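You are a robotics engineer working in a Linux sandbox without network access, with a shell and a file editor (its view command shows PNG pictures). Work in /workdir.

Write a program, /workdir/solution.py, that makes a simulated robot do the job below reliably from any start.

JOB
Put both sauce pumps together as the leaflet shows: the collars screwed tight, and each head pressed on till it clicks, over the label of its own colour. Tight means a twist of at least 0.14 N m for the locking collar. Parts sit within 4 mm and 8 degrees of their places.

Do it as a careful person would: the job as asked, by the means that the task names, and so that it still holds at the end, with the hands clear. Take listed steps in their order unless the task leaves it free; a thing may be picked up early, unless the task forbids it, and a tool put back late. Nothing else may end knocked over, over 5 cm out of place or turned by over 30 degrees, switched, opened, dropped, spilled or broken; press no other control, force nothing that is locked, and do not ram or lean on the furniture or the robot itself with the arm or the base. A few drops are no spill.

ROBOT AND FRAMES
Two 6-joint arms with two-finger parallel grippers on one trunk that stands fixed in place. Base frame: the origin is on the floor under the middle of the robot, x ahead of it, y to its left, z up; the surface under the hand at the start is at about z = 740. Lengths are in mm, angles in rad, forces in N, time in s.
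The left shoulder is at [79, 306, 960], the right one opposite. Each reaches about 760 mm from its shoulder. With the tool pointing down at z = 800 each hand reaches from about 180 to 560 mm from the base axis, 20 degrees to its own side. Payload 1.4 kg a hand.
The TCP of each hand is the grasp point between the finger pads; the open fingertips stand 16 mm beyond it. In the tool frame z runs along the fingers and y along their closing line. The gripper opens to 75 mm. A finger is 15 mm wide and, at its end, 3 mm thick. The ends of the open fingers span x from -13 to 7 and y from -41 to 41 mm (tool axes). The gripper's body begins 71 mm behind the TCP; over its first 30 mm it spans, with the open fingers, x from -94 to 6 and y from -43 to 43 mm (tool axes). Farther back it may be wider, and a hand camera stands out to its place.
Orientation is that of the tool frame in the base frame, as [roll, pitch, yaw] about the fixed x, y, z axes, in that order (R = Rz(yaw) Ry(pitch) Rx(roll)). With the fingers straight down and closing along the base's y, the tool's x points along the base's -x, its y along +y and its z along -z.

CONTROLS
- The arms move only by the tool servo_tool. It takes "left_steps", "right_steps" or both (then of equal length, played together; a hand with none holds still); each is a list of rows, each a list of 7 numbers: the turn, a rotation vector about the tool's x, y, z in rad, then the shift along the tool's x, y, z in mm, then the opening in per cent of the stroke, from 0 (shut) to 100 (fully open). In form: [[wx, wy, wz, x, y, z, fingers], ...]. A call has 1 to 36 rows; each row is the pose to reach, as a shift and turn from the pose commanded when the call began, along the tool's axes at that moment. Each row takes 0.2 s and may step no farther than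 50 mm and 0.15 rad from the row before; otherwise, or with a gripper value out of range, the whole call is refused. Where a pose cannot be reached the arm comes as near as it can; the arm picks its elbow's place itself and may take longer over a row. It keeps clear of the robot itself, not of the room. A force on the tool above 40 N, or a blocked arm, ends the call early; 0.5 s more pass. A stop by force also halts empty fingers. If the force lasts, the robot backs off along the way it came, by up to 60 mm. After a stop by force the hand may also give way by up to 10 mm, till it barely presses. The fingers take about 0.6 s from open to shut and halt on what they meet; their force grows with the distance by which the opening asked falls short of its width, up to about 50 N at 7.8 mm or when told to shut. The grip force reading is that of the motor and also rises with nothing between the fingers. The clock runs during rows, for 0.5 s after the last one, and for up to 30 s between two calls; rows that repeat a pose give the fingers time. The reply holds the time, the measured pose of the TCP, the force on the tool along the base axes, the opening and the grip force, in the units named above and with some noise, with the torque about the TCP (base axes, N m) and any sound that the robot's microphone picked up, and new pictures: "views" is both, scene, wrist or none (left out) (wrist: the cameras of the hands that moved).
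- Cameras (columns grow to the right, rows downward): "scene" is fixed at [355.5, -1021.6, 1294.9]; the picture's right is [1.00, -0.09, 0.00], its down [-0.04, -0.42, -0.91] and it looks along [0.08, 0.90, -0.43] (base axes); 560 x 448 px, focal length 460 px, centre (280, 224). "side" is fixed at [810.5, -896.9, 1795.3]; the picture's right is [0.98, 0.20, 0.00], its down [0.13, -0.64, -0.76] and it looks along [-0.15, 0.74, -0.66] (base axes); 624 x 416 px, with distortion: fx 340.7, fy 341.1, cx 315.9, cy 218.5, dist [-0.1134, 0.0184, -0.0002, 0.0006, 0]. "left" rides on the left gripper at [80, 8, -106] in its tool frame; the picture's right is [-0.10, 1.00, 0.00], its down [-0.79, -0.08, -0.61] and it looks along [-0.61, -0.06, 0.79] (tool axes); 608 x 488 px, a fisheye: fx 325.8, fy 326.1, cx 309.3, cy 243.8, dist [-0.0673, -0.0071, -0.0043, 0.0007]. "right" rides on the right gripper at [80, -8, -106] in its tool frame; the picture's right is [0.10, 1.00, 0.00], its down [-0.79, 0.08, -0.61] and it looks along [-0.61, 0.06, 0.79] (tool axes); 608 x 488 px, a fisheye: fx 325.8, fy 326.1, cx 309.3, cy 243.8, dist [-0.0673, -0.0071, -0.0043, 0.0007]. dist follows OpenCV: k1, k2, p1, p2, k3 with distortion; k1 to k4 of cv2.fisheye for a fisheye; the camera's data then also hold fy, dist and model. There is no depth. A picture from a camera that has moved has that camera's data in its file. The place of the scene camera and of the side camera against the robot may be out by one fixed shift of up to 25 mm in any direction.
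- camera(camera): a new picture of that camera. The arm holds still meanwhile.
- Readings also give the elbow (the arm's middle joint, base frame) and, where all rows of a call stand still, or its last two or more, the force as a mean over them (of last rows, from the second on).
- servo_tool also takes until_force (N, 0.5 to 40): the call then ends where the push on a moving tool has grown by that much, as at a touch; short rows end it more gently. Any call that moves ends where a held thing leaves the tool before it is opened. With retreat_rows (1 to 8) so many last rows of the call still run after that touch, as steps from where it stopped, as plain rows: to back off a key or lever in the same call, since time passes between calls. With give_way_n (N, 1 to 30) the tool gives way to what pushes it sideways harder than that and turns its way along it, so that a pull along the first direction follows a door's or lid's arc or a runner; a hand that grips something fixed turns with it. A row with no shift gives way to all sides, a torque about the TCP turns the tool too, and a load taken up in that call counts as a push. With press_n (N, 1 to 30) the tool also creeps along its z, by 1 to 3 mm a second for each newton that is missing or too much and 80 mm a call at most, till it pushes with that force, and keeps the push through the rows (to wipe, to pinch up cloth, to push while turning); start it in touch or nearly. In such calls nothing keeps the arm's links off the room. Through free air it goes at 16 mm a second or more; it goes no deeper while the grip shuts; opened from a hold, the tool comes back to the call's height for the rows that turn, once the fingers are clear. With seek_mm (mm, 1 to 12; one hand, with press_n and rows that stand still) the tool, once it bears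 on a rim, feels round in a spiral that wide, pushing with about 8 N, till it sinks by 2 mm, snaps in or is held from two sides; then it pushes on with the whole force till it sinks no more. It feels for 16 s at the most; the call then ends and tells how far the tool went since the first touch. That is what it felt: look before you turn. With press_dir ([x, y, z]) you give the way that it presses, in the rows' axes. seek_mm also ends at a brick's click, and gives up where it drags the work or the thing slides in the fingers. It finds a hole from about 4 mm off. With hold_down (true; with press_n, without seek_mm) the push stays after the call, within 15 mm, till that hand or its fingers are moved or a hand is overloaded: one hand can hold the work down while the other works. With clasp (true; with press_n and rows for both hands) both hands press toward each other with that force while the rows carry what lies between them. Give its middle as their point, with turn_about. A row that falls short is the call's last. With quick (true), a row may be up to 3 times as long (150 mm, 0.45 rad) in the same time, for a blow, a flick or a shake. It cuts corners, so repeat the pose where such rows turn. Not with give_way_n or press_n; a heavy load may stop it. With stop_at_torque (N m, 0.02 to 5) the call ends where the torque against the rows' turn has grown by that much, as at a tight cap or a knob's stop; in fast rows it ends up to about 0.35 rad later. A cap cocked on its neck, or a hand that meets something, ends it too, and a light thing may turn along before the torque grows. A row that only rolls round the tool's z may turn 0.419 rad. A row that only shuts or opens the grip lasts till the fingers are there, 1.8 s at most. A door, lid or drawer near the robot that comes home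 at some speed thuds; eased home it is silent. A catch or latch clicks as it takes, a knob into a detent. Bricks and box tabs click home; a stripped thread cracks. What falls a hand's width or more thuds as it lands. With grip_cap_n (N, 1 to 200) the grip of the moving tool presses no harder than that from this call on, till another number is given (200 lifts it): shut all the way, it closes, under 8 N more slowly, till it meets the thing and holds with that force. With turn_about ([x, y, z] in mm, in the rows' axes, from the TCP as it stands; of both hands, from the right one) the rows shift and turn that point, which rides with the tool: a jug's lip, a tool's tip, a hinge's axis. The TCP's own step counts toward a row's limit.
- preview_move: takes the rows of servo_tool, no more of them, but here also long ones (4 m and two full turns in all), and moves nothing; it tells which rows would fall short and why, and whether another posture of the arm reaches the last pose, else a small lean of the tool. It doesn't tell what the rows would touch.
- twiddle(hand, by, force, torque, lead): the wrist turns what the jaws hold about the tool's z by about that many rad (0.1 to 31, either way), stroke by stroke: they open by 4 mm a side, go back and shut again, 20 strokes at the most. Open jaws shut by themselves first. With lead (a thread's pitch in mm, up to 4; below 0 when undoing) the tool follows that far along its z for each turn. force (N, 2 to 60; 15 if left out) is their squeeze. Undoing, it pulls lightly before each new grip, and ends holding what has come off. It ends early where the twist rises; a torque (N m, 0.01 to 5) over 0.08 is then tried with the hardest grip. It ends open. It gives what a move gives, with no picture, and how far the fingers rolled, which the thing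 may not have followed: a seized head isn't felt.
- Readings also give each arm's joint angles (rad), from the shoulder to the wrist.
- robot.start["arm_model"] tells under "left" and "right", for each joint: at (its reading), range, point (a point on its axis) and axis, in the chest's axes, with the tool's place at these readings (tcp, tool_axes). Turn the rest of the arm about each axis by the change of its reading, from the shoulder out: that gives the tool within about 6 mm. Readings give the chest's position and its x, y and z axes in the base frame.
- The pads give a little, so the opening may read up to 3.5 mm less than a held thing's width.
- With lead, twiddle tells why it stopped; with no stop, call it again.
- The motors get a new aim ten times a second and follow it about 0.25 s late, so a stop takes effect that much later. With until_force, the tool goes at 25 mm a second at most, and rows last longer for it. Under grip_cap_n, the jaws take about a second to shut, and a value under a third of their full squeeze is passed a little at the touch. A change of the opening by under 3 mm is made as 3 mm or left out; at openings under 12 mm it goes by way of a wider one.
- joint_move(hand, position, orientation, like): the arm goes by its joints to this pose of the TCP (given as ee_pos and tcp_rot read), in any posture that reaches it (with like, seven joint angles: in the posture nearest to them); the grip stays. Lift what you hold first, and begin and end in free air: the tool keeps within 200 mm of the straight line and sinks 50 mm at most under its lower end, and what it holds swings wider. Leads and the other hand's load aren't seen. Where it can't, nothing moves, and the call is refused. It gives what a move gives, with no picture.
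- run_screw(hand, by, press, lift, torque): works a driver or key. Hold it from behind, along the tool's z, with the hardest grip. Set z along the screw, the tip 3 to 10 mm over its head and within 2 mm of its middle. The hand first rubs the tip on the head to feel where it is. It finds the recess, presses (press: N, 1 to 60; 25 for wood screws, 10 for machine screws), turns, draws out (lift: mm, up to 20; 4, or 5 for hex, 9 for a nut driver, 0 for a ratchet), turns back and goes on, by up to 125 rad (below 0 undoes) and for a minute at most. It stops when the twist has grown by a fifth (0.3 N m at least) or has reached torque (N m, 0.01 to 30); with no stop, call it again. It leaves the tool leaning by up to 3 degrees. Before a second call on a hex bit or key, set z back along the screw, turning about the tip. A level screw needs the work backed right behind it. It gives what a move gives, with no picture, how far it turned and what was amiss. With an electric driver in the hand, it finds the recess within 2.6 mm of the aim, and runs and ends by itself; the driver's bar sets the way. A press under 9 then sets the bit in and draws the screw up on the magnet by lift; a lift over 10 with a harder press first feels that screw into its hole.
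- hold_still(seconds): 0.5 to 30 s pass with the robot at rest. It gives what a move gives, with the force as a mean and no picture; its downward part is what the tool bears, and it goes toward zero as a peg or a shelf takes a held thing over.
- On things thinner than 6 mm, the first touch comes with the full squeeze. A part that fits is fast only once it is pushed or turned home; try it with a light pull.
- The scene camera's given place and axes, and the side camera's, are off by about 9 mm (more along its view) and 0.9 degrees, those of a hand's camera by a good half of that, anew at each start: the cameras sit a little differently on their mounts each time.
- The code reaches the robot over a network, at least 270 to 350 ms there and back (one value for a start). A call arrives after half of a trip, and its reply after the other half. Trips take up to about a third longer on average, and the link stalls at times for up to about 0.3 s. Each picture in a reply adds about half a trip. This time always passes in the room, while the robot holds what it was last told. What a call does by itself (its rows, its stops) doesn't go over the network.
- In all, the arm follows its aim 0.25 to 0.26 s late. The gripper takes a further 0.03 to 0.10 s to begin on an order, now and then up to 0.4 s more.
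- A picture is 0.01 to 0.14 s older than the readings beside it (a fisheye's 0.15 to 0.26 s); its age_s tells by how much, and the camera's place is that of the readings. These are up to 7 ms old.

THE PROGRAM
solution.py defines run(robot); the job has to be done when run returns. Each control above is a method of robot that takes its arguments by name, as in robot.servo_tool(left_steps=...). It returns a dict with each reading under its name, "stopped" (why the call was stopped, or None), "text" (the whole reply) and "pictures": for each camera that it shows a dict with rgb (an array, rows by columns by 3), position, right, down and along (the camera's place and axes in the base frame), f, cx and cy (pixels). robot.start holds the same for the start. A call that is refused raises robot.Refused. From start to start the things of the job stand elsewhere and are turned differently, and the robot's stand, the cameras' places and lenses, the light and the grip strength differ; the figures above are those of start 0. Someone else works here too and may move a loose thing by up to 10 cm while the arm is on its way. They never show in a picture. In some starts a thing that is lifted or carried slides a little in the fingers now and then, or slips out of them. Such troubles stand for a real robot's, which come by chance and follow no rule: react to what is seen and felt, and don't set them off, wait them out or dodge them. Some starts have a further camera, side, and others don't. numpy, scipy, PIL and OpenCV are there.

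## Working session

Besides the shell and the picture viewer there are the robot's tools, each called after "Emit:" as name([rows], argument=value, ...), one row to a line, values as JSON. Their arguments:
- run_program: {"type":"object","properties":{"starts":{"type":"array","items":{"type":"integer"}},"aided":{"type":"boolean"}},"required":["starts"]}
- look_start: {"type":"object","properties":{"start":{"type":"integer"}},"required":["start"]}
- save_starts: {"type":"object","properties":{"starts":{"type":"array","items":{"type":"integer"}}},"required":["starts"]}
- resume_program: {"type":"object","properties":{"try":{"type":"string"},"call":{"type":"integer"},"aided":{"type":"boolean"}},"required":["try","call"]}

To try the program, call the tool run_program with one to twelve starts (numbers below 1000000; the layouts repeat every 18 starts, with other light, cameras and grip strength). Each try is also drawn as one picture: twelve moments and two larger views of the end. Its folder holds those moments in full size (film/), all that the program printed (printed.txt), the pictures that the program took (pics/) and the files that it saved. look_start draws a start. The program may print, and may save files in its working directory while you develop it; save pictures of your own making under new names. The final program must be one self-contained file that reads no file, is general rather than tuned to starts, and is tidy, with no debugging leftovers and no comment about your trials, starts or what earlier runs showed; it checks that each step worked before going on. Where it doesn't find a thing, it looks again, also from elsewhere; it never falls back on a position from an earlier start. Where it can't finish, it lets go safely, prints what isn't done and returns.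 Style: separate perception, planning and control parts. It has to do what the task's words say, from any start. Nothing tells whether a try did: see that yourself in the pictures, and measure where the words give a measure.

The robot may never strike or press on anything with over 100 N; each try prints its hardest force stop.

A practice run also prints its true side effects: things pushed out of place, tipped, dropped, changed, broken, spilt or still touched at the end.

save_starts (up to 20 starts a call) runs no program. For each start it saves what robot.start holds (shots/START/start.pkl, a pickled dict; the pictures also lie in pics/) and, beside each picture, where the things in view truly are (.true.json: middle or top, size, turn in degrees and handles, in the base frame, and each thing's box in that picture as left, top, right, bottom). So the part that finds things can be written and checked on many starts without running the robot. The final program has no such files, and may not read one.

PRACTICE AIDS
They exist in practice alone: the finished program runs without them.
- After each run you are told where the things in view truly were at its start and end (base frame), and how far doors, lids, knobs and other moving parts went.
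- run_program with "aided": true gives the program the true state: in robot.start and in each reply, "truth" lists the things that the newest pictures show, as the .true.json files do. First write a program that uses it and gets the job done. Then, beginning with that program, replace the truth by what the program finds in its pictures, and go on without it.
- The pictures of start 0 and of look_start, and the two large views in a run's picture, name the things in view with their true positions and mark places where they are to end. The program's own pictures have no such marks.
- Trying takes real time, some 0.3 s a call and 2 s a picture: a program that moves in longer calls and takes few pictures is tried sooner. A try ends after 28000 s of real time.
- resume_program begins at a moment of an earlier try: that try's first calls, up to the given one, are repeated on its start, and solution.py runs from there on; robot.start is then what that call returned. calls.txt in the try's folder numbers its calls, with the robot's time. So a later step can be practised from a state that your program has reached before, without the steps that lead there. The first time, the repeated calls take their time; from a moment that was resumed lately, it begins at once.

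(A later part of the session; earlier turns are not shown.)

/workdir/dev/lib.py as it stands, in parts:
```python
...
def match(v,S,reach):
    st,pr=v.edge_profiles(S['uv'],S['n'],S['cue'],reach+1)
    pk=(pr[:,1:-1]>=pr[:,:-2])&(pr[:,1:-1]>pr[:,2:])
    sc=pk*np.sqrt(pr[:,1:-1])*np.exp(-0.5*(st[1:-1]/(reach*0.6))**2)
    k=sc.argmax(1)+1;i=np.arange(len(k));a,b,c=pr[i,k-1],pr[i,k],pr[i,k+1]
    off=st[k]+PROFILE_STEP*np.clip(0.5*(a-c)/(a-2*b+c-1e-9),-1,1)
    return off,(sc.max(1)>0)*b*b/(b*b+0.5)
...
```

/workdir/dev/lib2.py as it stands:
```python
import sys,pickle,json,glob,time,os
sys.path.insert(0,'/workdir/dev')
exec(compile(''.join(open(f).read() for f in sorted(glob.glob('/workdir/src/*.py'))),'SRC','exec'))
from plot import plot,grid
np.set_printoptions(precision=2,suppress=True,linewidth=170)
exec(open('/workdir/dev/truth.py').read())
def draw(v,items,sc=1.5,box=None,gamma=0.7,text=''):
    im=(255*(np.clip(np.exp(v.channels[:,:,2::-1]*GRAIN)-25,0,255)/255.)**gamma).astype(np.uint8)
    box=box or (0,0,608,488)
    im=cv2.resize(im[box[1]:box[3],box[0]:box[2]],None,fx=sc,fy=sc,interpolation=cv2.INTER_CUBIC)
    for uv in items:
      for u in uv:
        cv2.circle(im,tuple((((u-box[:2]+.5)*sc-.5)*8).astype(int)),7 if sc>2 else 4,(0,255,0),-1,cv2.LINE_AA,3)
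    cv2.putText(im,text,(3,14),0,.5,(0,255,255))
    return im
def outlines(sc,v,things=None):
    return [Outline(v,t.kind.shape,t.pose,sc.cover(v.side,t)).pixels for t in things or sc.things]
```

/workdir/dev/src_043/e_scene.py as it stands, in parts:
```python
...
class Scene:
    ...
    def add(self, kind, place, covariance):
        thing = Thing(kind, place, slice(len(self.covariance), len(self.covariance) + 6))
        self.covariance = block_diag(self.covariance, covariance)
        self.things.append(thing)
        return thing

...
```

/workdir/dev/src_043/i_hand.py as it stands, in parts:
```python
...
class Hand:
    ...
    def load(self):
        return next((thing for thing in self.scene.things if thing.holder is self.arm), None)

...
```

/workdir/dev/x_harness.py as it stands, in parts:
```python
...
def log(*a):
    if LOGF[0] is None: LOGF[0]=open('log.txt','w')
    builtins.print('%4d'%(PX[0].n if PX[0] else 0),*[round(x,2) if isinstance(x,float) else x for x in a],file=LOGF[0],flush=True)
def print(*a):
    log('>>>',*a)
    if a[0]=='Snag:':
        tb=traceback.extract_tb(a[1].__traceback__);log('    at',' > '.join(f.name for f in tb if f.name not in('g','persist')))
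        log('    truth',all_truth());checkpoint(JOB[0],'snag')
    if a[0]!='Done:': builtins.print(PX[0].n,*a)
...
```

```bash
cd /workdir; cat src/h_grips.py
```

```text
# ======================================================================
# Planning: where each part goes
# ======================================================================

# How a part goes in: into which thing, through a mouth how high on that one, how deep it is pushed and how much farther
# it gets later; how deep the first try aims, from what depth on it has entered, and how far short it is still home;
# from how high it is brought, with which pushes in turn, and with how much play (level, vertical, tilt, yaw) it sits.
Fitting = namedtuple("Fitting", "support mouth depth farther probe entry short clear forces play")
HEAD_FITTING = Fitting(PISTON, 88, 12, 0, 15, 1.5, 1.5, 16, (8, 12, 16, 20, 24, 27, 30, 33), (0.6, 1.0, 0.02, 0.05))
FITTINGS = {JAR: Fitting(STAND, 50, 44, 0, 8, 2.8, 3.0, 16, (3, 6, 10), (1.2, 0.6, 0.005, 0.025)),
            LID: Fitting(JAR, 105, 6, 0, 11, 1.3, 1.2, 16, (6, 12, 18), (0.3, 0.5, 0.005, 0.008)),
            BARREL: Fitting(LID, 14, 80, 0, 8, 2.8, 2.0, 16, (4, 8, 14), (0.7, 0.6, 0.007, 0.06)),
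            SPRING: Fitting(BARREL, 110, 36, 68, 8, 2.8, 10, 16, (0, 2), (1.0, 1.0, 0.01, 0.01)),
            PISTON: Fitting(BARREL, 110, 44, 0, 13, 2.2, 2.0, 16, (4, 7, 11, 16), (0.7, 1.5, 0.025, 0.01)),
            COLLAR: Fitting(PISTON, 75, 36.7, 6, 8, 2.8, 2.5, 29, (3, 5, 7), (0.8, 1.5, 0.015, 0.01)),
            **{kind: HEAD_FITTING for kind in HEADS.values()}}


class Seat:
    """A part's place: down through the mouth of its support, on the parts of the earlier seats."""

    def __init__(self, part, colour, stand, earlier):
        self.part, self.colour, self.earlier = part, colour, list(earlier)
        self.fitting, self.stack = FITTINGS[part.kind], [seat.part for seat in earlier]
        self.support = next(thing for thing in (stand, *self.stack) if thing.kind is self.fitting.support)
        self.guide = stand if part.kind.folds == 1 else self.support
        self.mouth = np.array([BAY_X[colour] * (self.support is stand), 0, self.fitting.mouth])
        self.depth, self.turn = self.fitting.depth, 0.0

    def at(self, height):
        """The part's pose with its foot so far above the mouth."""
        return upright(*(apply(self.support.pose, self.mouth) + EZ * height), yaw_of(self.guide.pose) + self.turn)

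    @property
    def home(self):
        return self.at(-self.depth)

    @property
    def height(self):
        """How far the part's foot is above the mouth."""
        return self.part.pose[2, 3] - self.at(0)[2, 3]

    def halts(self):
        """Where the part may have come to rest if it was lost over its seat."""
        heights = (*np.arange(0, -self.fitting.depth, -10), -self.fitting.depth, -self.depth)
        return [self.at(height) for height in dict.fromkeys(heights)]

    def go_farther(self):
        self.depth = self.fitting.depth + self.fitting.farther

    def yaw_miss(self, place):
        """How far a place is turned from the nearest turn in which the part fits."""
        folds = self.part.kind.folds
        return wrap(yaw_of(place) - yaw_of(self.home), 2 * np.pi / folds) if folds else 0.0

    def align(self, place):
        """Of the turns in which the part fits, takes the one nearest to a place."""
        self.turn += yaw_of(place) - yaw_of(self.home) - self.yaw_miss(place)

    def in_line(self, tilt):
        """Whether the part passes through the mouth; the deeper it is, the less it can be off, however it looks."""
        deep = max(-self.height, 0)
        aside = (apply(self.part.pose, EZ * min(deep, self.part.kind.height)) - self.at(0)[:3, 3])[:2]
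        return not self.part.lost and np.linalg.norm(aside) < 4.5 + deep / 12 and tilt_of(self.part.pose) < tilt + deep / 600

    def has_entered(self):
        return self.in_line(0.2) and self.height < -self.fitting.entry

    def holds(self):
        """Whether the part sits as it should."""
        return (self.in_line(0.05) and -4 < self.height + self.depth < self.fitting.short + 1.5
                and abs(self.yaw_miss(self.part.pose)) < 0.1)

    def bind(self, scene):
        """Tells the scene that the fitted part may have moved, but only within its play."""
        play = spread(*self.fitting.play)
        self.align(self.part.pose)
        scene.loosen(self.part, play / 4)
        scene.relate(self.part, self.support, self.home, play)

    def adopt(self, scene):
        """From now on the part is known by its seat."""
        self.align(self.part.pose)
        scene.put(self.part, self.home, 100 * spread(*self.fitting.play))
        self.bind(scene)
        self.part.fitted = True


def plan_seats(scene, stand):
    """All seats in the leaflet's order; of two like parts, each bay gets the one on its side."""
    pumps = []
    for colour, x in BAY_X.items():
        seats = []
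        for kind in (JAR, LID, BARREL, SPRING, PISTON, COLLAR, HEADS[colour]):
            alike = [thing for thing in scene.things if thing.kind is kind]
            part = max(alike, key=lambda thing: thing.pose[1, 3] * x * np.copysign(1, stand.pose[1, 0]))
            seats.append(Seat(part, colour, stand, seats))
        pumps.append(seats)
    return [seat for pair in zip(*pumps) for seat in pair]


# ======================================================================
# Planning: grips, and which arm takes a part where
# ======================================================================

# A way to hold a part: the fingertips' height over its foot, its width between the pads, the squeeze,
# the sides to take it from, and what it costs to use this hold.
Hold = namedtuple("Hold", "height width force azimuths cost", defaults=[0])
ALL_ROUND = tuple(np.radians(range(0, 360, 15)))
ACROSS, ALONG = (np.pi / 2, -np.pi / 2), (0, np.pi)
HOLDS = {JAR: [Hold(80, 58, 18, ACROSS)], LID: [Hold(8.5, 58, 25, ACROSS), Hold(15.5, 50, 25, ALONG, 2)],
         BARREL: [Hold(95, 26, 30, ALL_ROUND)], SPRING: [Hold(44, 17.6, 15, ALL_ROUND)],
         PISTON: [Hold(60, 12.1, 25, ALL_ROUND)], COLLAR: [Hold(3, 37.6, 30, ALL_ROUND)],
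         **{kind: [Hold(6, 29.6, 45, ALL_ROUND)] for kind in HEADS.values()}}
PITCHES = np.radians([0, 10, 20, 30, 40, 50, -10, -20, -30, -40])
SPARE_OPENING, RELEASE_OPENING = 22.0, 12.0
OVER_PART, OVER_PISTON = 38.0, 65.0

# An arm's trip with a part: the grip is the tool's pose in the part's frame, the goal the part's pose at the end.
Leg = namedtuple("Leg", "arm hold opening grip goal cost")


def grip_of(hold, azimuth, pitch):
    turn = tool_turn(azimuth, pitch)
    lowest = ((FINGERTIP_CORNERS - PAD) @ turn[2]).min()
    return pose(EZ * (hold.height - lowest) - turn @ PAD, turn)


@functools.lru_cache(maxsize=None)
def grips_for(kind):
    """All ways to take a part, each a hold and the tool's pose; the shut fingers stay clear of a head's spout."""
    spout = Bulk((solid, np.eye(4)) for solid in kind.shape.solids[2:] if kind in HEADS.values())
    grips = [(hold, grip_of(hold, azimuth, pitch)) for hold in HOLDS[kind] for azimuth in hold.azimuths for pitch in PITCHES]
    return [(hold, grip) for hold, grip in grips if gripper_bulk(grip, hold.width).gap(spout, 4) > 3]


def level_grips(kind, place, heights):
    """Ways to take a toppled part at some heights along it, with the fingers closing level."""
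    hold, heading = HOLDS[kind][0], np.arctan2(place[1, 2], place[0, 2])
    turns = [place[:3, :3].T @ tool_turn(heading + flip, pitch) for flip in ALONG for pitch in PITCHES]
    grips = [(hold._replace(height=height), pose(EZ * (height + 5) - turn @ PAD, turn)) for height in heights for turn in turns]
    return [(hold, grip) for hold, grip in grips if gripper_bulk(grip, hold.width + 3).gap(kind.shape.bulk(np.eye(4)), 1) > 0]


def fingertips_height(tools):
    return (tools[..., 2, :3] @ FINGERTIP_CORNERS.T).min(-1) + tools[..., 2, 3]


def headroom(tool, things):
    """How far a tool must rise for its fingertips to be well over some things."""
    return max(thing.bulk().corners()[:, 2].max() for thing in things) + 12 - fingertips_height(tool)


def turned_round(places, count=len(ALL_ROUND)):
    """Each of some places, turned about its own axis in so many even steps."""
    return np.array([place @ upright(0, 0, 0, 2 * np.pi * k / count) for place in places for k in range(count)]).reshape(-1, 4, 4)


def alike_poses(kind, place):
    """All poses in which an upright part looks the same."""
    return turned_round([place], kind.folds or len(ALL_ROUND))


class Stop:
    """Prices tool poses at which an arm takes or leaves a part, coming from so many mm above."""

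    def __init__(self, scene, arm, part, rise, spare, ignored=()):
        self.scene, self.arm, self.rise, self.spare = scene, arm, rise, spare
        self.space = Space(scene, arm, (part, *ignored), with_other_arm=False)
        self.space.load = []
        self.known = {}

    def opening(self, hold):
        return min(hold.width + self.spare, FULL_OPENING)

    def strain(self, tools):
        """Grows as the tool slants and the joints near their ends; infinite beyond, or if the fingers don't close level."""
        raised = tools.copy()
        raised[..., 2, 3] += self.rise
        joints = self.arm.joints_for(tools)
        leeway = np.minimum(self.arm.kinematics.leeway(joints), self.arm.kinematics.leeway(self.arm.joints_for(raised)))
        slant, cant = np.arccos(np.clip(-tools[..., 2, 2], -1, 1)), np.abs(tools[..., 2, 1])
        strain = 0.12 / np.maximum(leeway, LEEWAY) + 0.05 * joints[..., 5] ** 2 + 2.5 * slant ** 2 + 30 * cant ** 2
        return np.where((leeway > LEEWAY) & (cant < 0.2), strain, np.inf)

    def crowding(self, tool, hold):
        """Grows as the arm nears other things; infinite where it would touch them."""
        key = tool.round(3).tobytes()
            gap, wide = 12, self.opening(hold)
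            for up, opening in ((0, wide), (min(self.rise, 30), wide), (0, hold.width)):
                gap = self.space.clearance(self.arm.joints_for(shifted(tool, EZ * up)), opening, gap) if gap > 1 else gap
            self.known[key] = ((12 - gap) / 5) ** 2 if gap > 1 else np.inf


def best_leg(ways, place, taking, goals, leaving):
    """The cheapest of some ways for an arm to take a part from a place to one of some goals, or None."""
    if not ways:
        return None
    holds, grips = zip(*ways)
    starts = place @ np.array(grips)
    floor = floor_at(taking.scene, apply(place, EZ * holds[0].height))
    starts[:, 2, 3] += np.maximum(floor + 2.5 - fingertips_height(starts), 0)
    grips = inverse(place) @ starts
    ends = goals @ grips[:, None]
    costs = (taking.strain(starts) + [hold.cost for hold in holds])[:, None] + leaving.strain(ends)
    best = None
    for k, g in zip(*np.unravel_index(np.argsort(costs, axis=None), costs.shape)):
        if costs[k, g] >= (best.cost if best else np.inf):
            break
        cost = costs[k, g] + taking.crowding(starts[k], holds[k])
        cost += leaving.crowding(ends[k, g], holds[k]) if cost < np.inf else 0
        if cost < (best.cost if best else np.inf):
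            best = Leg(leaving.arm, holds[k], taking.opening(holds[k]), grips[k], goals[g], cost)
    return best


def cheapest(legs):
    return min(filter(None, legs), key=lambda leg: leg.cost, default=None)


def free_spots(scene, part, count):
    """Clear, level places between and on the trays, the nearest to both arms first."""
    corners = np.vstack([tray_corners(tray) for tray in trays_of(scene)])[:, :2]
    edges = ConvexHull(corners).equations
    grid = np.mgrid[tuple(slice(low, high, 25) for low, high in zip(corners.min(0), corners.max(0)))].reshape(2, -1).T
    grid = grid[(grid @ edges[:, :2].T + edges[:, 2]).max(1) < -45]
    reach = np.max([np.linalg.norm(grid - arm.kinematics.base[:2], axis=1) for arm in scene.arms.values()], axis=0)
    others, room, spots = scene.bulk([part]), drum(55, 0, 110), []
    for x, y in grid[np.argsort(reach)]:
        spot = resting(scene, upright(x, y, 0))
        if all(np.linalg.norm((spot - other)[:2, 3]) > 40 for other in spots) and Bulk([(room, spot)]).gap(others, 1) > 0:
            spots.append(spot)
        if len(spots) == count:
            break
    return spots


def lying_spots(kind, spots):
    return [spot @ rest for spot in turned_round(spots, 12) for rest in TOPPLED.get(kind, [])[:1]]


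def plan_righting(scene, part):
    """The leg that stands a toppled part on a free spot or, first, lays it so that a hand can stand it up."""
    kind, spots = part.kind, free_spots(scene, part, 8)
    stops = [Stop(scene, arm, part, OVER_PART, RELEASE_OPENING) for arm in scene.arms.values()]

    def leg(ways, place, goals):
        return cheapest(best_leg(ways, place, stop, turned_round(goals), stop) for stop in stops)

    def stand_up(place):
        return leg(grips_for(kind) if tilt_of(place) < 0.7 else level_grips(kind, place, [HOLDS[kind][0].height]), place, spots)

    best = stand_up(part.pose)
    least = best.cost if best else np.inf
    by_middle = level_grips(kind, part.pose, kind.height * np.array([0.45, 0.3, 0.55]))
    for spot in lying_spots(kind, spots) if least > 7 else []:
        second = stand_up(spot)
        for slope in (0, -0.3, 0.3):
            later = (second.cost if second else np.inf) + 2 + 20 * abs(slope)
            first = later + 1 < least and leg(by_middle, part.pose, [propped(kind, spot, slope)])
            if first and first.cost + later < least:
                best, least = first, first.cost + later
    if best is None:
        raise Snag(f"no grip stands the {kind.name} up")
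    return best


def plan_leg(scene, seat):
    """The next leg on a part's way to its seat, and whether it ends there; if not, it ends at a spot to change grip."""
    part, kind, arms = seat.part, seat.part.kind, scene.arms.values()
    if has_toppled(part.pose):
        return plan_righting(scene, part), False
    taking = [Stop(scene, arm, part, OVER_PART, SPARE_OPENING) for arm in arms]
    seating = [Stop(scene, arm, part, seat.depth + seat.fitting.clear, RELEASE_OPENING, seat.stack) for arm in arms]

    def to_seat(place):
        return cheapest(best_leg(grips_for(kind), place, take, alike_poses(kind, seat.home), leave)
                        for take, leave in zip(taking, seating))

    direct = to_seat(part.pose)
    best, least = direct, direct.cost if direct else np.inf
    if least > 7:
        turns = np.arange(0, 2 * np.pi / kind.folds, np.pi / 6) if kind.folds else [0]
        for spot, yaw in itertools.product(free_spots(scene, part, 6), turns):
            spot = spot @ upright(0, 0, 0, yaw)
            second = to_seat(spot)
            if second and second.cost + 3 < least:
                first = cheapest(best_leg(grips_for(kind), part.pose, stop, alike_poses(kind, spot), stop) for stop in taking)
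                if first and first.cost + second.cost + 2 < least:
                    best, least = first, first.cost + second.cost + 2
    if best is None:
        raise Snag(f"no grip takes the {kind.name} to its place")
    return best, best is direct


def plan_push(scene, seat):
    """How to take hold again of a part that has entered its seat."""
    stops = (Stop(scene, arm, seat.part, OVER_PISTON, SPARE_OPENING, seat.stack) for arm in scene.arms.values())
    leg = cheapest(best_leg(grips_for(seat.part.kind), seat.part.pose, stop, seat.home[None], stop) for stop in stops)
    if leg is None:
        raise Snag(f"no grip gets at the {seat.part.kind.name} in its place")
    return leg


def plan_parking(scene, part, hold):
    """A free spot on which the arm that holds a part can stand it, or else lay it."""
    stop, spots = Stop(scene, part.holder, part, OVER_PART, RELEASE_OPENING), free_spots(scene, part, 14)
    for goals in (turned_round(spots), turned_round(lying_spots(part.kind, spots))):
        tools = goals @ inverse(part.place)
        strains = stop.strain(tools)
        for k in np.argsort(strains):
            if strains[k] < 6 and stop.crowding(tools[k], hold) < 2:
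                return goals[k]
    raise Snag(f"there is no room to put the {part.kind.name} down")


# How an arm turns a collar: the pitch of its grip, the side from which it begins, and how far it goes on clockwise.
Stroke = namedtuple("Stroke", "arm pitch azimuth sweep merit")


def plan_stroke(scene, seat):
    """The longest stroke that either arm can give a collar in one hold; the hand comes and goes at its middle."""
    hold, step = HOLDS[COLLAR][0], np.pi / 18
    foot, best = pose(seat.part.pose[:3, 3]), None
    for pitch, arm in itertools.product(sorted(PITCHES, key=abs), scene.arms.values()):
        tools = np.array([foot @ grip_of(hold, -step * k, pitch) for k in range(36)])
        usable = arm.kinematics.leeway(arm.joints_for(tools)) > 0.1
        if best is None or usable.sum() * step - 3 * abs(pitch) > best.merit:
            stop = Stop(scene, arm, seat.part, OVER_PISTON, RELEASE_OPENING, seat.stack)
            usable[usable] = [stop.crowding(tool, hold) < 3 for tool in tools[usable]]
            steps = np.array([np.r_[np.roll(usable, -k), False].argmin() - 1 for k in range(36)])
            first, sweep = steps.argmax(), steps.max() * step
            stroke = Stroke(arm, pitch, -step * first, sweep, sweep - 3 * abs(pitch))
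            middle = foot @ grip_of(hold, stroke.azimuth - sweep / 2, pitch)
            if sweep > 0.4 and stop.strain(middle) < np.inf and (best is None or stroke.merit > best.merit):
                best = stroke
    if best is None:
        raise Snag("no arm can turn the collar")
    return best
```

```bash
cd /workdir; export OMP_NUM_THREADS=1 OPENBLAS_NUM_THREADS=1
cat dev/t41.py; grep -h "finds" runs/03[6-9]*/log.txt runs/04*/log.txt | grep -v "^$" | awk '{print}' | grep -E "toppl" | cut -c1-150 | grep -v "piston 3[0-9] views" | head -60
```

```text
exec(open('/workdir/dev/t40.py').read().split("def weigh2")[0])
for s,n0,c,tl in CASES:
  for skip in (0,5) if s!=103 else (0,):
    job,views=case(s,n0,5,skip);sc=job.scene;part=job.seat.part;kind=part.kind
    t0=time.time()
    pts=spots_round(part.pose,90,90);area=np.clip([pts[:, :2].min(0) - 200, pts[:, :2].max(0) + 200], *WORK_AREA)
    plan=FloorPlan(views,area)
    r=toppled_places(sc,plan,kind)
    print('==',s,c,tl,' | '.join('%s t%.0f %.2f'%(apply(p,EZ*55).round(),np.degrees(tilt_of(p)),q) for p,q in r[:3]),'%.0f s'%(time.time()-t0))
    if not skip: pickle.dump(r[0][0],open('/workdir/dev/top%d.pkl'%s,'wb'))
 260   finds toppl barrel 5 views [ 517 -333  766]/t94:0.56
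 416   finds toppl spring 4 views [ 420 -254  760]/t13:0.45 [ 449 -474  755]/t106:0.12
 439   finds toppl spring 5 views [ 427 -223  752]/t98:0.68 [ 429 -252  772]/t22:0.39 [ 203 -355  758]/t74:0.12
 468   finds toppl spring 5 views [ 430 -223  753]/t89:0.74 [ 419 -242  777]/t38:0.39 [ 517 -312  751]/t90:0.13
 278   finds toppl barrel 5 views [512 367 802]/t16:0.57
 346   finds toppl barrel 5 views [547 338 800]/t32:0.63 [ 524 -286  796]/t19:0.23
 420   finds toppl barrel 5 views [661 412 765]/t106:0.65 [ 602 -238  800]/t23:0.00
 452   finds toppl barrel 4 views [660 413 767]/t106:0.66 [ 602 -238  800]/t23:0.00
 473   finds toppl barrel 4 views [659 412 767]/t106:0.62 [ 602 -238  800]/t23:0.00
 521   finds toppl barrel 5 views [368 216 756]/t86:0.74 [ 565 -209  801]/t36:0.20 [576 417 797]/t23:0.12
  43   finds toppl jar 19 views [420 639 787]/t89:0.29 [352 484 799]/t87:0.28
 291   finds toppl barrel 5 views [ 570 -197  763]/t100:0.74 [ 621 -170  756]/t83:0.44 [ 543 -208  770]/t78:0.41
 121   finds toppl barrel 4 views [ 455 -312  759]/t87:0.61 [ 300 -410  774]/t84:0.36 [ 330 -408  773]/t96:0.33
 278   finds toppl barrel 4 views [ 432 -341  768]/t75:0.61 [ 356 -396  756]/t90:0.30 [ 465 -123  796]/t22:0.15
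 317   finds toppl barrel 4 views [ 435 -321  772]/t108:0.29 [236 543 799]/t21:0.27 [ 437 -123  810]/t18:0.23
 331   finds toppl barrel 12 views [ 451 -336  755]/t84:0.43 [ 332 -376  757]/t91:0.36 [225 574 805]/t20:0.26
 380   finds toppl barrel 4 views [ 342 -171  760]/t86:0.68 [ 315 -120  765]/t94:0.49 [ 431 -106  797]/t24:0.13
 515   finds toppl barrel 5 views [331 317 756]/t86:0.74 [341 374 759]/t93:0.46 [ 425 -126  791]/t32:0.17
  39   finds toppl piston 17 views [ 632 -113  751]/t90:0.32 [ 346 -269  789]/t20:0.20
  45   finds toppl piston 19 views [ 632 -113  751]/t90:0.32 [ 347 -271  789]/t19:0.21
  49   finds toppl piston 21 views [ 357 -266  788]/t1:0.34 [ 631 -113  752]/t90:0.32 [697  95 759]/t102:0.25
```

```bash
cd /workdir; export OMP_NUM_THREADS=1 OPENBLAS_NUM_THREADS=1
python - <<'E'
import glob,re,collections
S=collections.defaultdict(list)
for f in sorted(glob.glob('runs/03[789]*/log.txt')+glob.glob('runs/044*/log.txt')):
    seen=set()
    for l in open(f):
        m=re.match(r'\s*(\d+)\s+finds stand (.*?) (\d+) views (.*)',l)
        if m and m[2] not in seen and int(m[1])<80:
            seen.add(m[2]);q=[float(x) for x in re.findall(r':(\d\.\d+)',m[4])]+[0,0,0]
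            n=1 if 'head' in m[2] else 2
            S[m[2]].append((q[n-1],q[n],f.split('/')[1]))
for k,v in S.items():
    print(k,'lowest true',[(a,r) for a,b,r in sorted(v)[:4]],'\n    highest false',[(b,r) for a,b,r in sorted(v,key=lambda e:-e[1])[:4]])
E
python dev/vw.py 044_start207 417,420,422,424,426,429 0 0.9 0 3
```

```text
yellow head lowest true [(0.71, '044_start25'), (0.72, '044_start207'), (0.74, '044_start205'), (0.75, '044_start21')] 
    highest false [(0.23, '044_start203'), (0.19, '044_start202'), (0.19, '044_start206'), (0.19, '044_start25')]
red head lowest true [(0.74, '044_start205'), (0.79, '044_start25'), (0.79, '044_start200'), (0.81, '044_start21')] 
    highest false [(0.37, '044_start200'), (0.34, '044_start203'), (0.32, '044_start205'), (0.31, '044_start202')]
jar lowest true [(0.35, '044_start201'), (0.64, '044_start205'), (0.66, '044_start25'), (0.72, '044_start206')] 
    highest false [(0.47, '044_start207'), (0.45, '044_start25'), (0.44, '044_start202'), (0.44, '044_start205')]
lid lowest true [(0.73, '044_start202'), (0.73, '044_start25'), (0.73, '044_start207'), (0.73, '044_start201')] 
    highest false [(0.49, '044_start201'), (0.49, '044_start204'), (0.48, '044_start205'), (0.47, '044_start207')]
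barrel lowest true [(0.53, '044_start201'), (0.55, '044_start25'), (0.56, '044_start206'), (0.57, '044_start200')] 
    highest false [(0.47, '044_start203'), (0.35, '044_start21'), (0.33, '044_start201'), (0.33, '044_start204')]
collar lowest true [(0.79, '044_start207'), (0.8, '044_start201'), (0.81, '044_start21'), (0.82, '044_start202')] 
    highest false [(0.49, '044_start200'), (0.42, '044_start203'), (0.38, '044_start201'), (0.38, '044_start207')]
piston lowest true [(0.25, '044_start206'), (0.63, '044_start205'), (0.66, '044_start201'), (0.66, '044_start25')] 
    highest false [(0.3, '044_start202'), (0.29, '044_start203'), (0.27, '044_start21'), (0.23, '044_start205')]
spring lowest true [(0.78, '044_start200'), (0.79, '044_start206'), (0.79, '044_start207'), (0.79, '044_start201')] 
    highest false [(0.54, '044_start203'), (0.5, '044_start204'), (0.47, '044_start201'), (0.46, '044_start202')]
```

View /workdir/v/a.jpg

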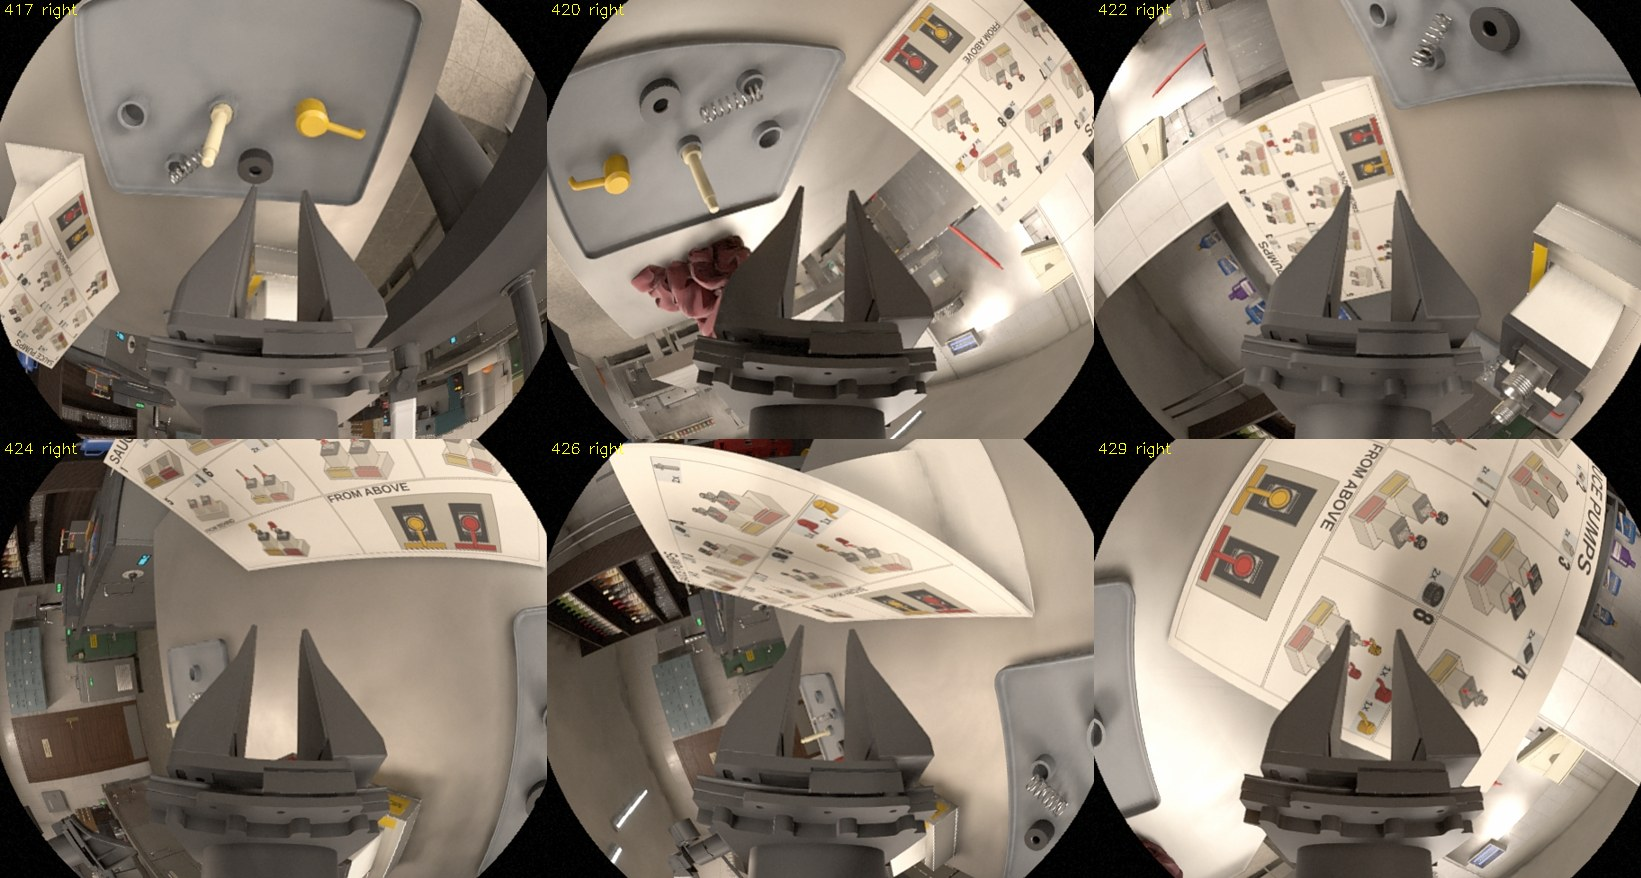

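```bash
cd /workdir; cat src/g_plan.py; python - <<'E'
import glob,json
for f in sorted(glob.glob('shots/*/pics/000_scene.true.json'))[:20]:
    t=json.load(open(f));t=t['things'] if isinstance(t,dict) else t
    print(f.split('/')[1],[(x['name'],x.get('centre'),x.get('size'),x.get('yaw')) for x in t if any(k in x['name'] for k in('leaf','stand','tray','sheet','card'))])
E
```

```text
# ======================================================================
# Planning: routes and lookouts
# ======================================================================

ROBOT_BODY = Bulk((solid, np.eye(4)) for solid in (block((-200, -440, 835), (150, 440, 893), 30.0),
                                                   drum(75, 893, 1750, spacing=30.0)))
TRAVEL_MARGIN = 22.0
ARM_MARGIN, SELF_MARGIN = 28.0, 12.0
LEEWAY = 0.05
# While a thing is lost, the hands stay above all that it may be.
HIGHEST_PART, HIGHEST_PUMP = 125.0, 215.0
HAND_EXTREMES = np.array([(0, 40, 16, 1), (0, -40, 16, 1), (80, 0, -106, 1), (-44, 0, -205, 1)])


class Snag(Exception):
    """A step did not go as planned."""


class OutOfReach(Snag):
    """An arm cannot get where it should."""


def outward(side):
    return 1 if side == "left" else -1


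def tool_turn(azimuth, pitch, lean=0.0):
    """Fingers down, the camera behind them as seen along azimuth; pitch swings the fingers ahead."""
    return rotation(EZ * azimuth) @ rotation(-EY * pitch) @ rotation(EX * lean) @ FINGERS_DOWN


def posture(arm, radius, bearing, z, pitch=0.0, roll=0.0, lean=0.0):
    """The joints that put the tool at a radius and bearing from the arm's base; bearings grow outward."""
    bearing, roll, lean = (angle * outward(arm.side) for angle in (bearing, roll, lean))
    position = arm.kinematics.base * (1, 1, 0) + (radius * np.cos(bearing), radius * np.sin(bearing), z)
    return arm.kinematics.solve(pose(position, tool_turn(bearing, pitch, lean) @ rotation(-EZ * roll)))


def parked(arm):
    return posture(arm, 280, 0.35, 1010, 0.15)


def survey_postures(arm, sweep):
    """Postures that show an arm's half of the table; each further sweep shows it from elsewhere."""
    return [posture(arm, *np.add(numbers, sweep * np.array([-12, 0.14, 12, 0.05, 0.2, 0]))) for numbers in (
        (265, 0.45, 975, -0.1, 0.0, 0.0), (375, 0.55, 1000, 0.15, -0.4, 0.1), (430, 0.05, 1000, 0.35, 0.3, 0.0),
        (270, -0.1, 975, -0.08, -0.3, 0.15), (330, -0.4, 1000, 0.1, 0.8, -0.2), (440, -0.55, 1000, 0.3, -0.3, 0.0),
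        (400, -0.95, 1010, 0.3, 0.2, -0.1), (290, -0.9, 990, 0.0, -0.2, 0.1))]


class Space:
    """The room that one arm has to move in, with what it carries."""

    def __init__(self, scene, arm, ignored=(), with_other_arm=True, reserved=Bulk()):
        self.arm = arm
        self.floor = TABLE + max([-6] + [HIGHEST_PUMP if thing.kind is STAND else HIGHEST_PART
                                         for thing in scene.things if thing.lost])
        self.things = scene.bulk([*ignored, *(thing for thing in scene.things if thing.holder is arm)])
        self.other_arm = Bulk(piece for other in scene.arms.values() if other is not arm and with_other_arm
                              for piece in other.bulk().pieces) + reserved
        self.load = [(solid, thing.place) for thing in scene.things if thing.holder is arm
                     for solid in thing.kind.shape.solids]
        self.far_edge = far_edge(scene)

    def clearance(self, joints, opening, enough=TRAVEL_MARGIN):
        """The least gap between the arm in that posture and all else, but no more than enough."""
        if any(np.abs(joints - barred)[1:].max() < 0.12 for barred in self.arm.barred):
            return -TRAVEL_MARGIN
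        tool = self.arm.tool_at(joints)
        hand, links = self.arm.hand_bulk(tool, opening), self.arm.links_at(joints)
        body = Bulk(hand.pieces[2 * len(FINGER):] + links.pieces[1:])
        hand = hand + Bulk((solid, tool @ place) for solid, place in self.load)
        enough = min(enough, body.lowest() - TABLE - TRAY_FLOOR, hand.lowest() - self.floor)
        if self.far_edge is not None:
            enough = min(enough, -(hand.corners() @ self.far_edge[:3]).max() - self.far_edge[3])
        enough = (hand + Bulk(links.pieces[1:])).gap(self.things, enough)
        enough = hand.gap(ROBOT_BODY + Bulk(links.pieces[:1]), enough + SELF_MARGIN) - SELF_MARGIN
        return (hand + links).gap(self.other_arm, enough + ARM_MARGIN) - ARM_MARGIN

    def raised(self, joints, rise):
        """The posture with the tool higher, and nearer the base if it has to be."""
        tool = self.arm.tool_at(joints)
        inward = unit((self.arm.kinematics.base - tool[:3, 3]) * (1, 1, 0))
        options = self.arm.joints_for(np.array([shifted(tool, EZ * rise + inward * back) for back in range(0, 260, 20)]))
        usable = self.arm.kinematics.leeway(options) > min(LEEWAY, self.arm.kinematics.leeway(joints))
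        return options[usable.argmax()] if usable.any() else joints

    def route(self, goal, opening):
        """Postures from where the arm is to the goal, as clear of everything as its two ends allow."""
        if not self.arm.kinematics.leeway(goal) > -0.02:
            raise OutOfReach(f"the {self.arm.side} arm cannot reach there")
        start = self.arm.stance.joints
        ends = [(self.arm.tool_at(joints)[:3, 3], self.clearance(joints, opening)) for joints in (start, goal)]
        ways = [[start, goal]] + [[start, self.raised(start, up), self.raised(goal, down), goal]
                                  for up, down in ((40, 40), (100, 20), (20, 100), (100, 100), (180, 180))]
        drawn_in = [np.r_[joints[0], parked(self.arm)[1:5], joints[5]] for joints in (start, goal)]
        ways += [[start, self.raised(start, rise), *drawn_in, self.raised(goal, rise), goal] for rise in (60, 160)]
        best, least = None, 12.0
        for way in ways:
            path, shortfall = through(way, 0.035), 0.0
            for joints in path[1:-1]:
                position = self.arm.tool_at(joints)[:3, 3]
                need = min(TRAVEL_MARGIN, *(gap - 2 + 0.25 * np.linalg.norm(position - end) for end, gap in ends))
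                shortfall = max(shortfall, need - self.clearance(joints, opening, need))
                if shortfall >= least:
                    break
            if shortfall < least:
                best, least = path, shortfall
            if least < 0.1:
                break
        if best is None:
            raise OutOfReach(f"the {self.arm.side} arm has no clear route")
        return best

    def lookouts(self, point, opening, worth, count, cover=Bulk(), nearest=130.0):
        """Clear postures from which the arm's camera has the point in sight past the cover, the worthiest first.

        worth rates the vectors from the point to the camera.
        """
        arm = self.arm
        offsets, tools, seen = sight_lines(arm, nearest)
        tools[:, :3, 3] += point
        joints = arm.joints_for(tools)
        usable = np.flatnonzero(arm.kinematics.leeway(joints) > 0.12)
        usable = usable[~gripper_bulk(np.eye(4), opening).hides(arm.eye[:3, 3], seen[usable], 16)]
        usable = usable[~cover.hides(point, point + offsets[usable], 7)]
        centred = unit(seen[usable] - arm.eye[:3, 3]) @ arm.eye[:3, 2]
        left, found = usable[np.argsort(-worth(offsets[usable]) * centred)], []
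        for _ in range(600):
            if not len(left) or len(found) == count:
                break
            shortfall = TRAVEL_MARGIN - 4 - self.clearance(joints[left[0]], opening)
            if shortfall <= 0:
                found.append(joints[left[0]])
                left = left[np.linalg.norm(offsets[left] - offsets[left[0]], axis=1) > 45]
            else:
                moves = np.einsum("nij,kj->nki", tools[left, :3] - tools[left[0], :3], HAND_EXTREMES)
                left = left[np.linalg.norm(moves, axis=2).max(1) > 15 + shortfall]
        return found


def sight_lines(arm, nearest):
    """Many ways for an arm's camera to face the origin: its place, the tool's pose, and the origin in the tool's frame."""
    chance, size = np.random.default_rng(1), 120000
    heights, azimuths = chance.uniform(0.1, 1.0, size), chance.uniform(-np.pi, np.pi, size)
    offsets = np.c_[np.sqrt(1 - heights ** 2)[:, None] * np.c_[np.cos(azimuths), np.sin(azimuths)], heights]
    offsets *= chance.uniform(nearest, 380, (size, 1))
    along = unit(np.c_[chance.uniform(-1.6, 1.6, (size, 2)), -np.ones(size)])
    across = unit(np.cross(along, np.c_[chance.normal(size=(size, 2)), np.zeros(size)]))
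    turns = np.stack([np.cross(across, along), across, along], -1)
    seen = arm.eye[:3, 3] - np.einsum("nij,ni->nj", turns, offsets)
    arm.lens.camera = arm.eye
    facing = arm.lens.in_frame(arm.lens.project(seen), 75)
    tools = np.tile(np.eye(4), (facing.sum(), 1, 1))
    tools[:, :3, :3], tools[:, :3, 3] = turns[facing], offsets[facing] - turns[facing] @ arm.eye[:3, 3]
    return offsets[facing], tools, seen[facing]


def through(postures, step):
    """A dense path through some postures."""
    path = [postures[0]]
    for start, end in zip(postures, postures[1:]):
        path.extend(np.linspace(start, end, 1 + max(1, int(np.ceil(np.abs(end - start).max() / step))))[1:])
    return path


def tray_corners(tray):
    return apply(tray.pose, np.c_[rounded_rectangle(*TRAY_HALF), np.zeros(4)])


def far_edge(scene):
    """The plane behind the trays, leaning back like the leaflet that stands there."""
    trays = trays_of(scene)
    if len(trays) < 2:
        return None
    away = unit(np.cross(trays[0].pose[:3, 3] - trays[1].pose[:3, 3], EZ))
    away *= np.sign(away[0])
    reach = max((tray_corners(tray) @ away).max() for tray in trays) + 90
    normal = unit(away - 0.4 * EZ)
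    return np.r_[normal, -normal @ (away * reach + EZ * TABLE)]
0 [('sauce pump stand', [361.0, -27.0, 765.0], [210.0, 130.0, 50.0], -18.0), ('left sauce pump tray', [405.0, 326.0, 749.0], [265.0, 325.0, 18.0], -98.0)]
1 [('sauce pump stand', [428.0, 91.0, 765.0], [210.0, 130.0, 50.0], -24.0), ('left sauce pump tray', [475.0, 417.0, 749.0], [265.0, 325.0, 18.0], -93.0)]
10 [('sauce pump stand', [471.0, 129.0, 765.0], [210.0, 130.0, 50.0], 38.0), ('left sauce pump tray', [499.0, 430.0, 749.0], [265.0, 325.0, 18.0], -94.0)]
11 [('sauce pump stand', [394.0, 97.0, 765.0], [210.0, 130.0, 50.0], -180.0), ('left sauce pump tray', [406.0, 357.0, 749.0], [265.0, 325.0, 18.0], -81.0)]
12 [('sauce pump stand', [353.0, 135.0, 765.0], [210.0, 130.0, 50.0], 100.0)]
13 [('sauce pump stand', [363.0, 66.0, 765.0], [210.0, 130.0, 50.0], 8.0), ('right sauce pump tray', [362.0, -336.0, 749.0], [265.0, 325.0, 18.0], -93.0)]
14 [('sauce pump stand', [333.0, 34.0, 765.0], [210.0, 130.0, 50.0], 113.0), ('right sauce pump tray', [420.0, -290.0, 749.0], [265.0, 325.0, 18.0], -84.0)]
15 [('sauce pump stand', [335.0, 7.0, 765.0], [210.0, 130.0, 50.0], -167.0), ('right sauce pump tray', [403.0, -275.0, 749.0], [265.0, 325.0, 18.0], -90.0)]
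16 [('sauce pump stand', [394.0, 83.0, 765.0], [210.0, 130.0, 50.0], -160.0), ('left sauce pump tray', [481.0, 440.0, 749.0], [265.0, 325.0, 18.0], -84.0)]
17 [('sauce pump stand', [359.0, 62.0, 765.0], [210.0, 130.0, 50.0], 54.0), ('right sauce pump tray', [403.0, -275.0, 749.0], [265.0, 325.0, 18.0], -90.0)]
2 [('sauce pump stand', [482.0, 136.0, 765.0], [210.0, 130.0, 50.0], 41.0), ('right sauce pump tray', [466.0, -227.0, 749.0], [265.0, 325.0, 18.0], -91.0)]
3 [('sauce pump stand', [473.0, 201.0, 765.0], [210.0, 130.0, 50.0], -114.0)]
4 [('sauce pump stand', [352.0, 39.0, 765.0], [210.0, 130.0, 50.0], 137.0), ('right sauce pump tray', [403.0, -275.0, 749.0], [265.0, 325.0, 18.0], -90.0)]
5 [('sauce pump stand', [430.0, 150.0, 765.0], [210.0, 130.0, 50.0], -30.0)]
6 [('sauce pump stand', [319.0, 22.0, 765.0], [210.0, 130.0, 50.0], -129.0), ('left sauce pump tray', [352.0, 363.0, 749.0], [265.0, 325.0, 18.0], -84.0)]
7 [('sauce pump stand', [298.0, 181.0, 765.0], [210.0, 130.0, 50.0], 157.0), ('left sauce pump tray', [348.0, 550.0, 749.0], [265.0, 325.0, 18.0], -91.0)]
8 [('sauce pump stand', [386.0, 75.0, 765.0], [210.0, 130.0, 50.0], -178.0), ('right sauce pump tray', [353.0, -275.0, 749.0], [265.0, 325.0, 18.0], -90.0)]
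9 [('sauce pump stand', [375.0, 181.0, 765.0], [210.0, 130.0, 50.0], 78.0)]
```

```bash
cd /workdir; python - <<'E'
import glob,re,collections
for f in sorted(glob.glob('runs/044*/log.txt')):
    seen=set();out=[]
    for l in open(f):
        m=re.match(r'\s*(\d+)\s+finds stand (.*?) (\d+) views (.*)',l)
        if m and m[2] not in seen and int(m[1])<80:
            seen.add(m[2]);c=re.findall(r'\[(.*?)\]/t0:(\d\.\d+)',m[4])
            n=1 if 'head' in m[2] else 2
            if len(c)>n and float(c[n][1])>0.38: print(f.split('/')[1],m[2],c)
E
grep -h "finds" runs/044_start201/log.txt | head -20 | cut -c1-160
```

```text
044_start200 jar [(' 511 -297  796', '0.78'), ('524 495 796', '0.74'), ('512 508 796', '0.39')]
044_start200 collar [('415 338 752', '0.85'), (' 429 -146  752', '0.85'), (' 560 -216  752', '0.49')]
044_start200 spring [(' 521 -143  774', '0.79'), ('508 338 774', '0.78'), (' 429 -465  770', '0.40')]
044_start201 lid [('410 652 754', '0.84'), (' 424 -188  754', '0.73'), ('425 665 754', '0.49')]
044_start201 spring [('523 486 774', '0.81'), ('510 -41 774', '0.79'), ('738 400 770', '0.47')]
044_start202 jar [(' 454 -345  796', '0.81'), ('479 444 796', '0.80'), ('468 458 796', '0.44')]
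044_start202 lid [('328 444 754', '0.84'), (' 337 -348  754', '0.73'), (' 322 -361  754', '0.39')]
044_start202 spring [(' 459 -192  774', '0.81'), ('453 288 774', '0.80'), (' 333 -508  770', '0.46')]
044_start203 lid [('333 518 754', '0.83'), (' 320 -292  754', '0.76'), ('318 529 754', '0.42')]
044_start203 barrel [('508 455 799', '0.67'), (' 489 -215  799', '0.65'), (' 462 -468  795', '0.47')]
044_start203 collar [('385 373 752', '0.89'), (' 359 -143  752', '0.85'), (' 333 -469  748', '0.42')]
044_start203 spring [('476 377 774', '0.83'), (' 450 -141  774', '0.79'), (' 464 -443  770', '0.54')]
044_start204 jar [('438 446 796', '0.88'), (' 462 -346  796', '0.80'), (' 447 -333  796', '0.42')]
044_start204 lid [('289 430 754', '0.81'), (' 309 -355  754', '0.75'), ('273 441 754', '0.49')]
044_start204 spring [('430 287 774', '0.80'), (' 423 -193  774', '0.80'), (' 294 -499  770', '0.50')]
044_start205 jar [(' 437 -197  796', '0.70'), ('431 617 796', '0.64'), (' 424 -182  796', '0.44')]
044_start205 lid [(' 320 -210  754', '0.77'), ('282 619 754', '0.76'), ('268 633 754', '0.48')]
044_start205 spring [('406 462 774', '0.80'), ('412 -43 774', '0.80'), ('194 423 774', '0.39')]
044_start206 lid [('282 396 754', '0.81'), (' 287 -349  754', '0.80'), ('292 413 754', '0.43')]
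044_start207 jar [(' 551 -247  796', '0.77'), ('594 604 796', '0.73'), ('581 618 796', '0.47')]
044_start207 lid [('443 610 754', '0.79'), (' 431 -249  754', '0.73'), (' 456 -436  750', '0.47')]
044_start207 spring [('522 -93 774', '0.80'), ('561 448 774', '0.79'), (' 446 -420  770', '0.42')]
044_start21 spring [('522 487 774', '0.81'), ('510 -40 774', '0.80'), (' 433 -368  770', '0.44')]
044_start25 jar [(' 438 -197  796', '0.74'), ('434 616 796', '0.66'), (' 425 -211  796', '0.45')]
044_start25 lid [('283 619 754', '0.78'), (' 321 -210  754', '0.73'), (' 304 -203  754', '0.42')]
044_start25 spring [('412 -44 774', '0.81'), ('406 460 774', '0.81'), ('648 342 770', '0.46')]
  43   finds stand yellow head 19 views [321 -81 758]/t0:0.79 [733 394 754]/t0:0.17 [522 486 758]/t0:0.12
  43   finds stand red head 19 views [383 554 758]/t0:0.83 [ 355 -377  754]/t0:0.19 [732 421 754]/t0:0.16
  43   finds stand jar 19 views [ 543 -170  796]/t0:0.77 [ 540 -152  796]/t0:0.35 [329 497 796]/t0:0.24
  43   finds toppl jar 19 views [420 639 787]/t89:0.29 [352 484 799]/t87:0.28
  43   finds stand lid 19 views [410 652 754]/t0:0.84 [ 424 -188  754]/t0:0.73 [425 665 754]/t0:0.49
  43   finds stand barrel 19 views [570 556 799]/t0:0.65 [ 486 -296  795]/t0:0.53 [ 449 -385  795]/t0:0.33
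  46   finds stand collar 20 views [434 499 752]/t0:0.84 [421 -45 752]/t0:0.80 [526 490 752]/t0:0.38
  46   finds stand piston 20 views [474 564 788]/t0:0.77 [ 456 -113  788]/t0:0.66 [525 489 788]/t0:0.19
  46   finds stand spring 20 views [523 486 774]/t0:0.81 [510 -41 774]/t0:0.79 [738 400 770]/t0:0.47
  54   finds stand jar 23 views [561 639 796]/t0:0.78 [335 608 796]/t0:0.22
 194   finds stand jar 5 views [450 152 798]/t0:0.72 [450 152 798]/t0:0.72 [450 152 799]/t1:0.66
 475   finds stand barrel 5 views [450 152 834]/t0:0.74 [450 152 834]/t0:0.74 [447 156 845]/t1:0.44
```

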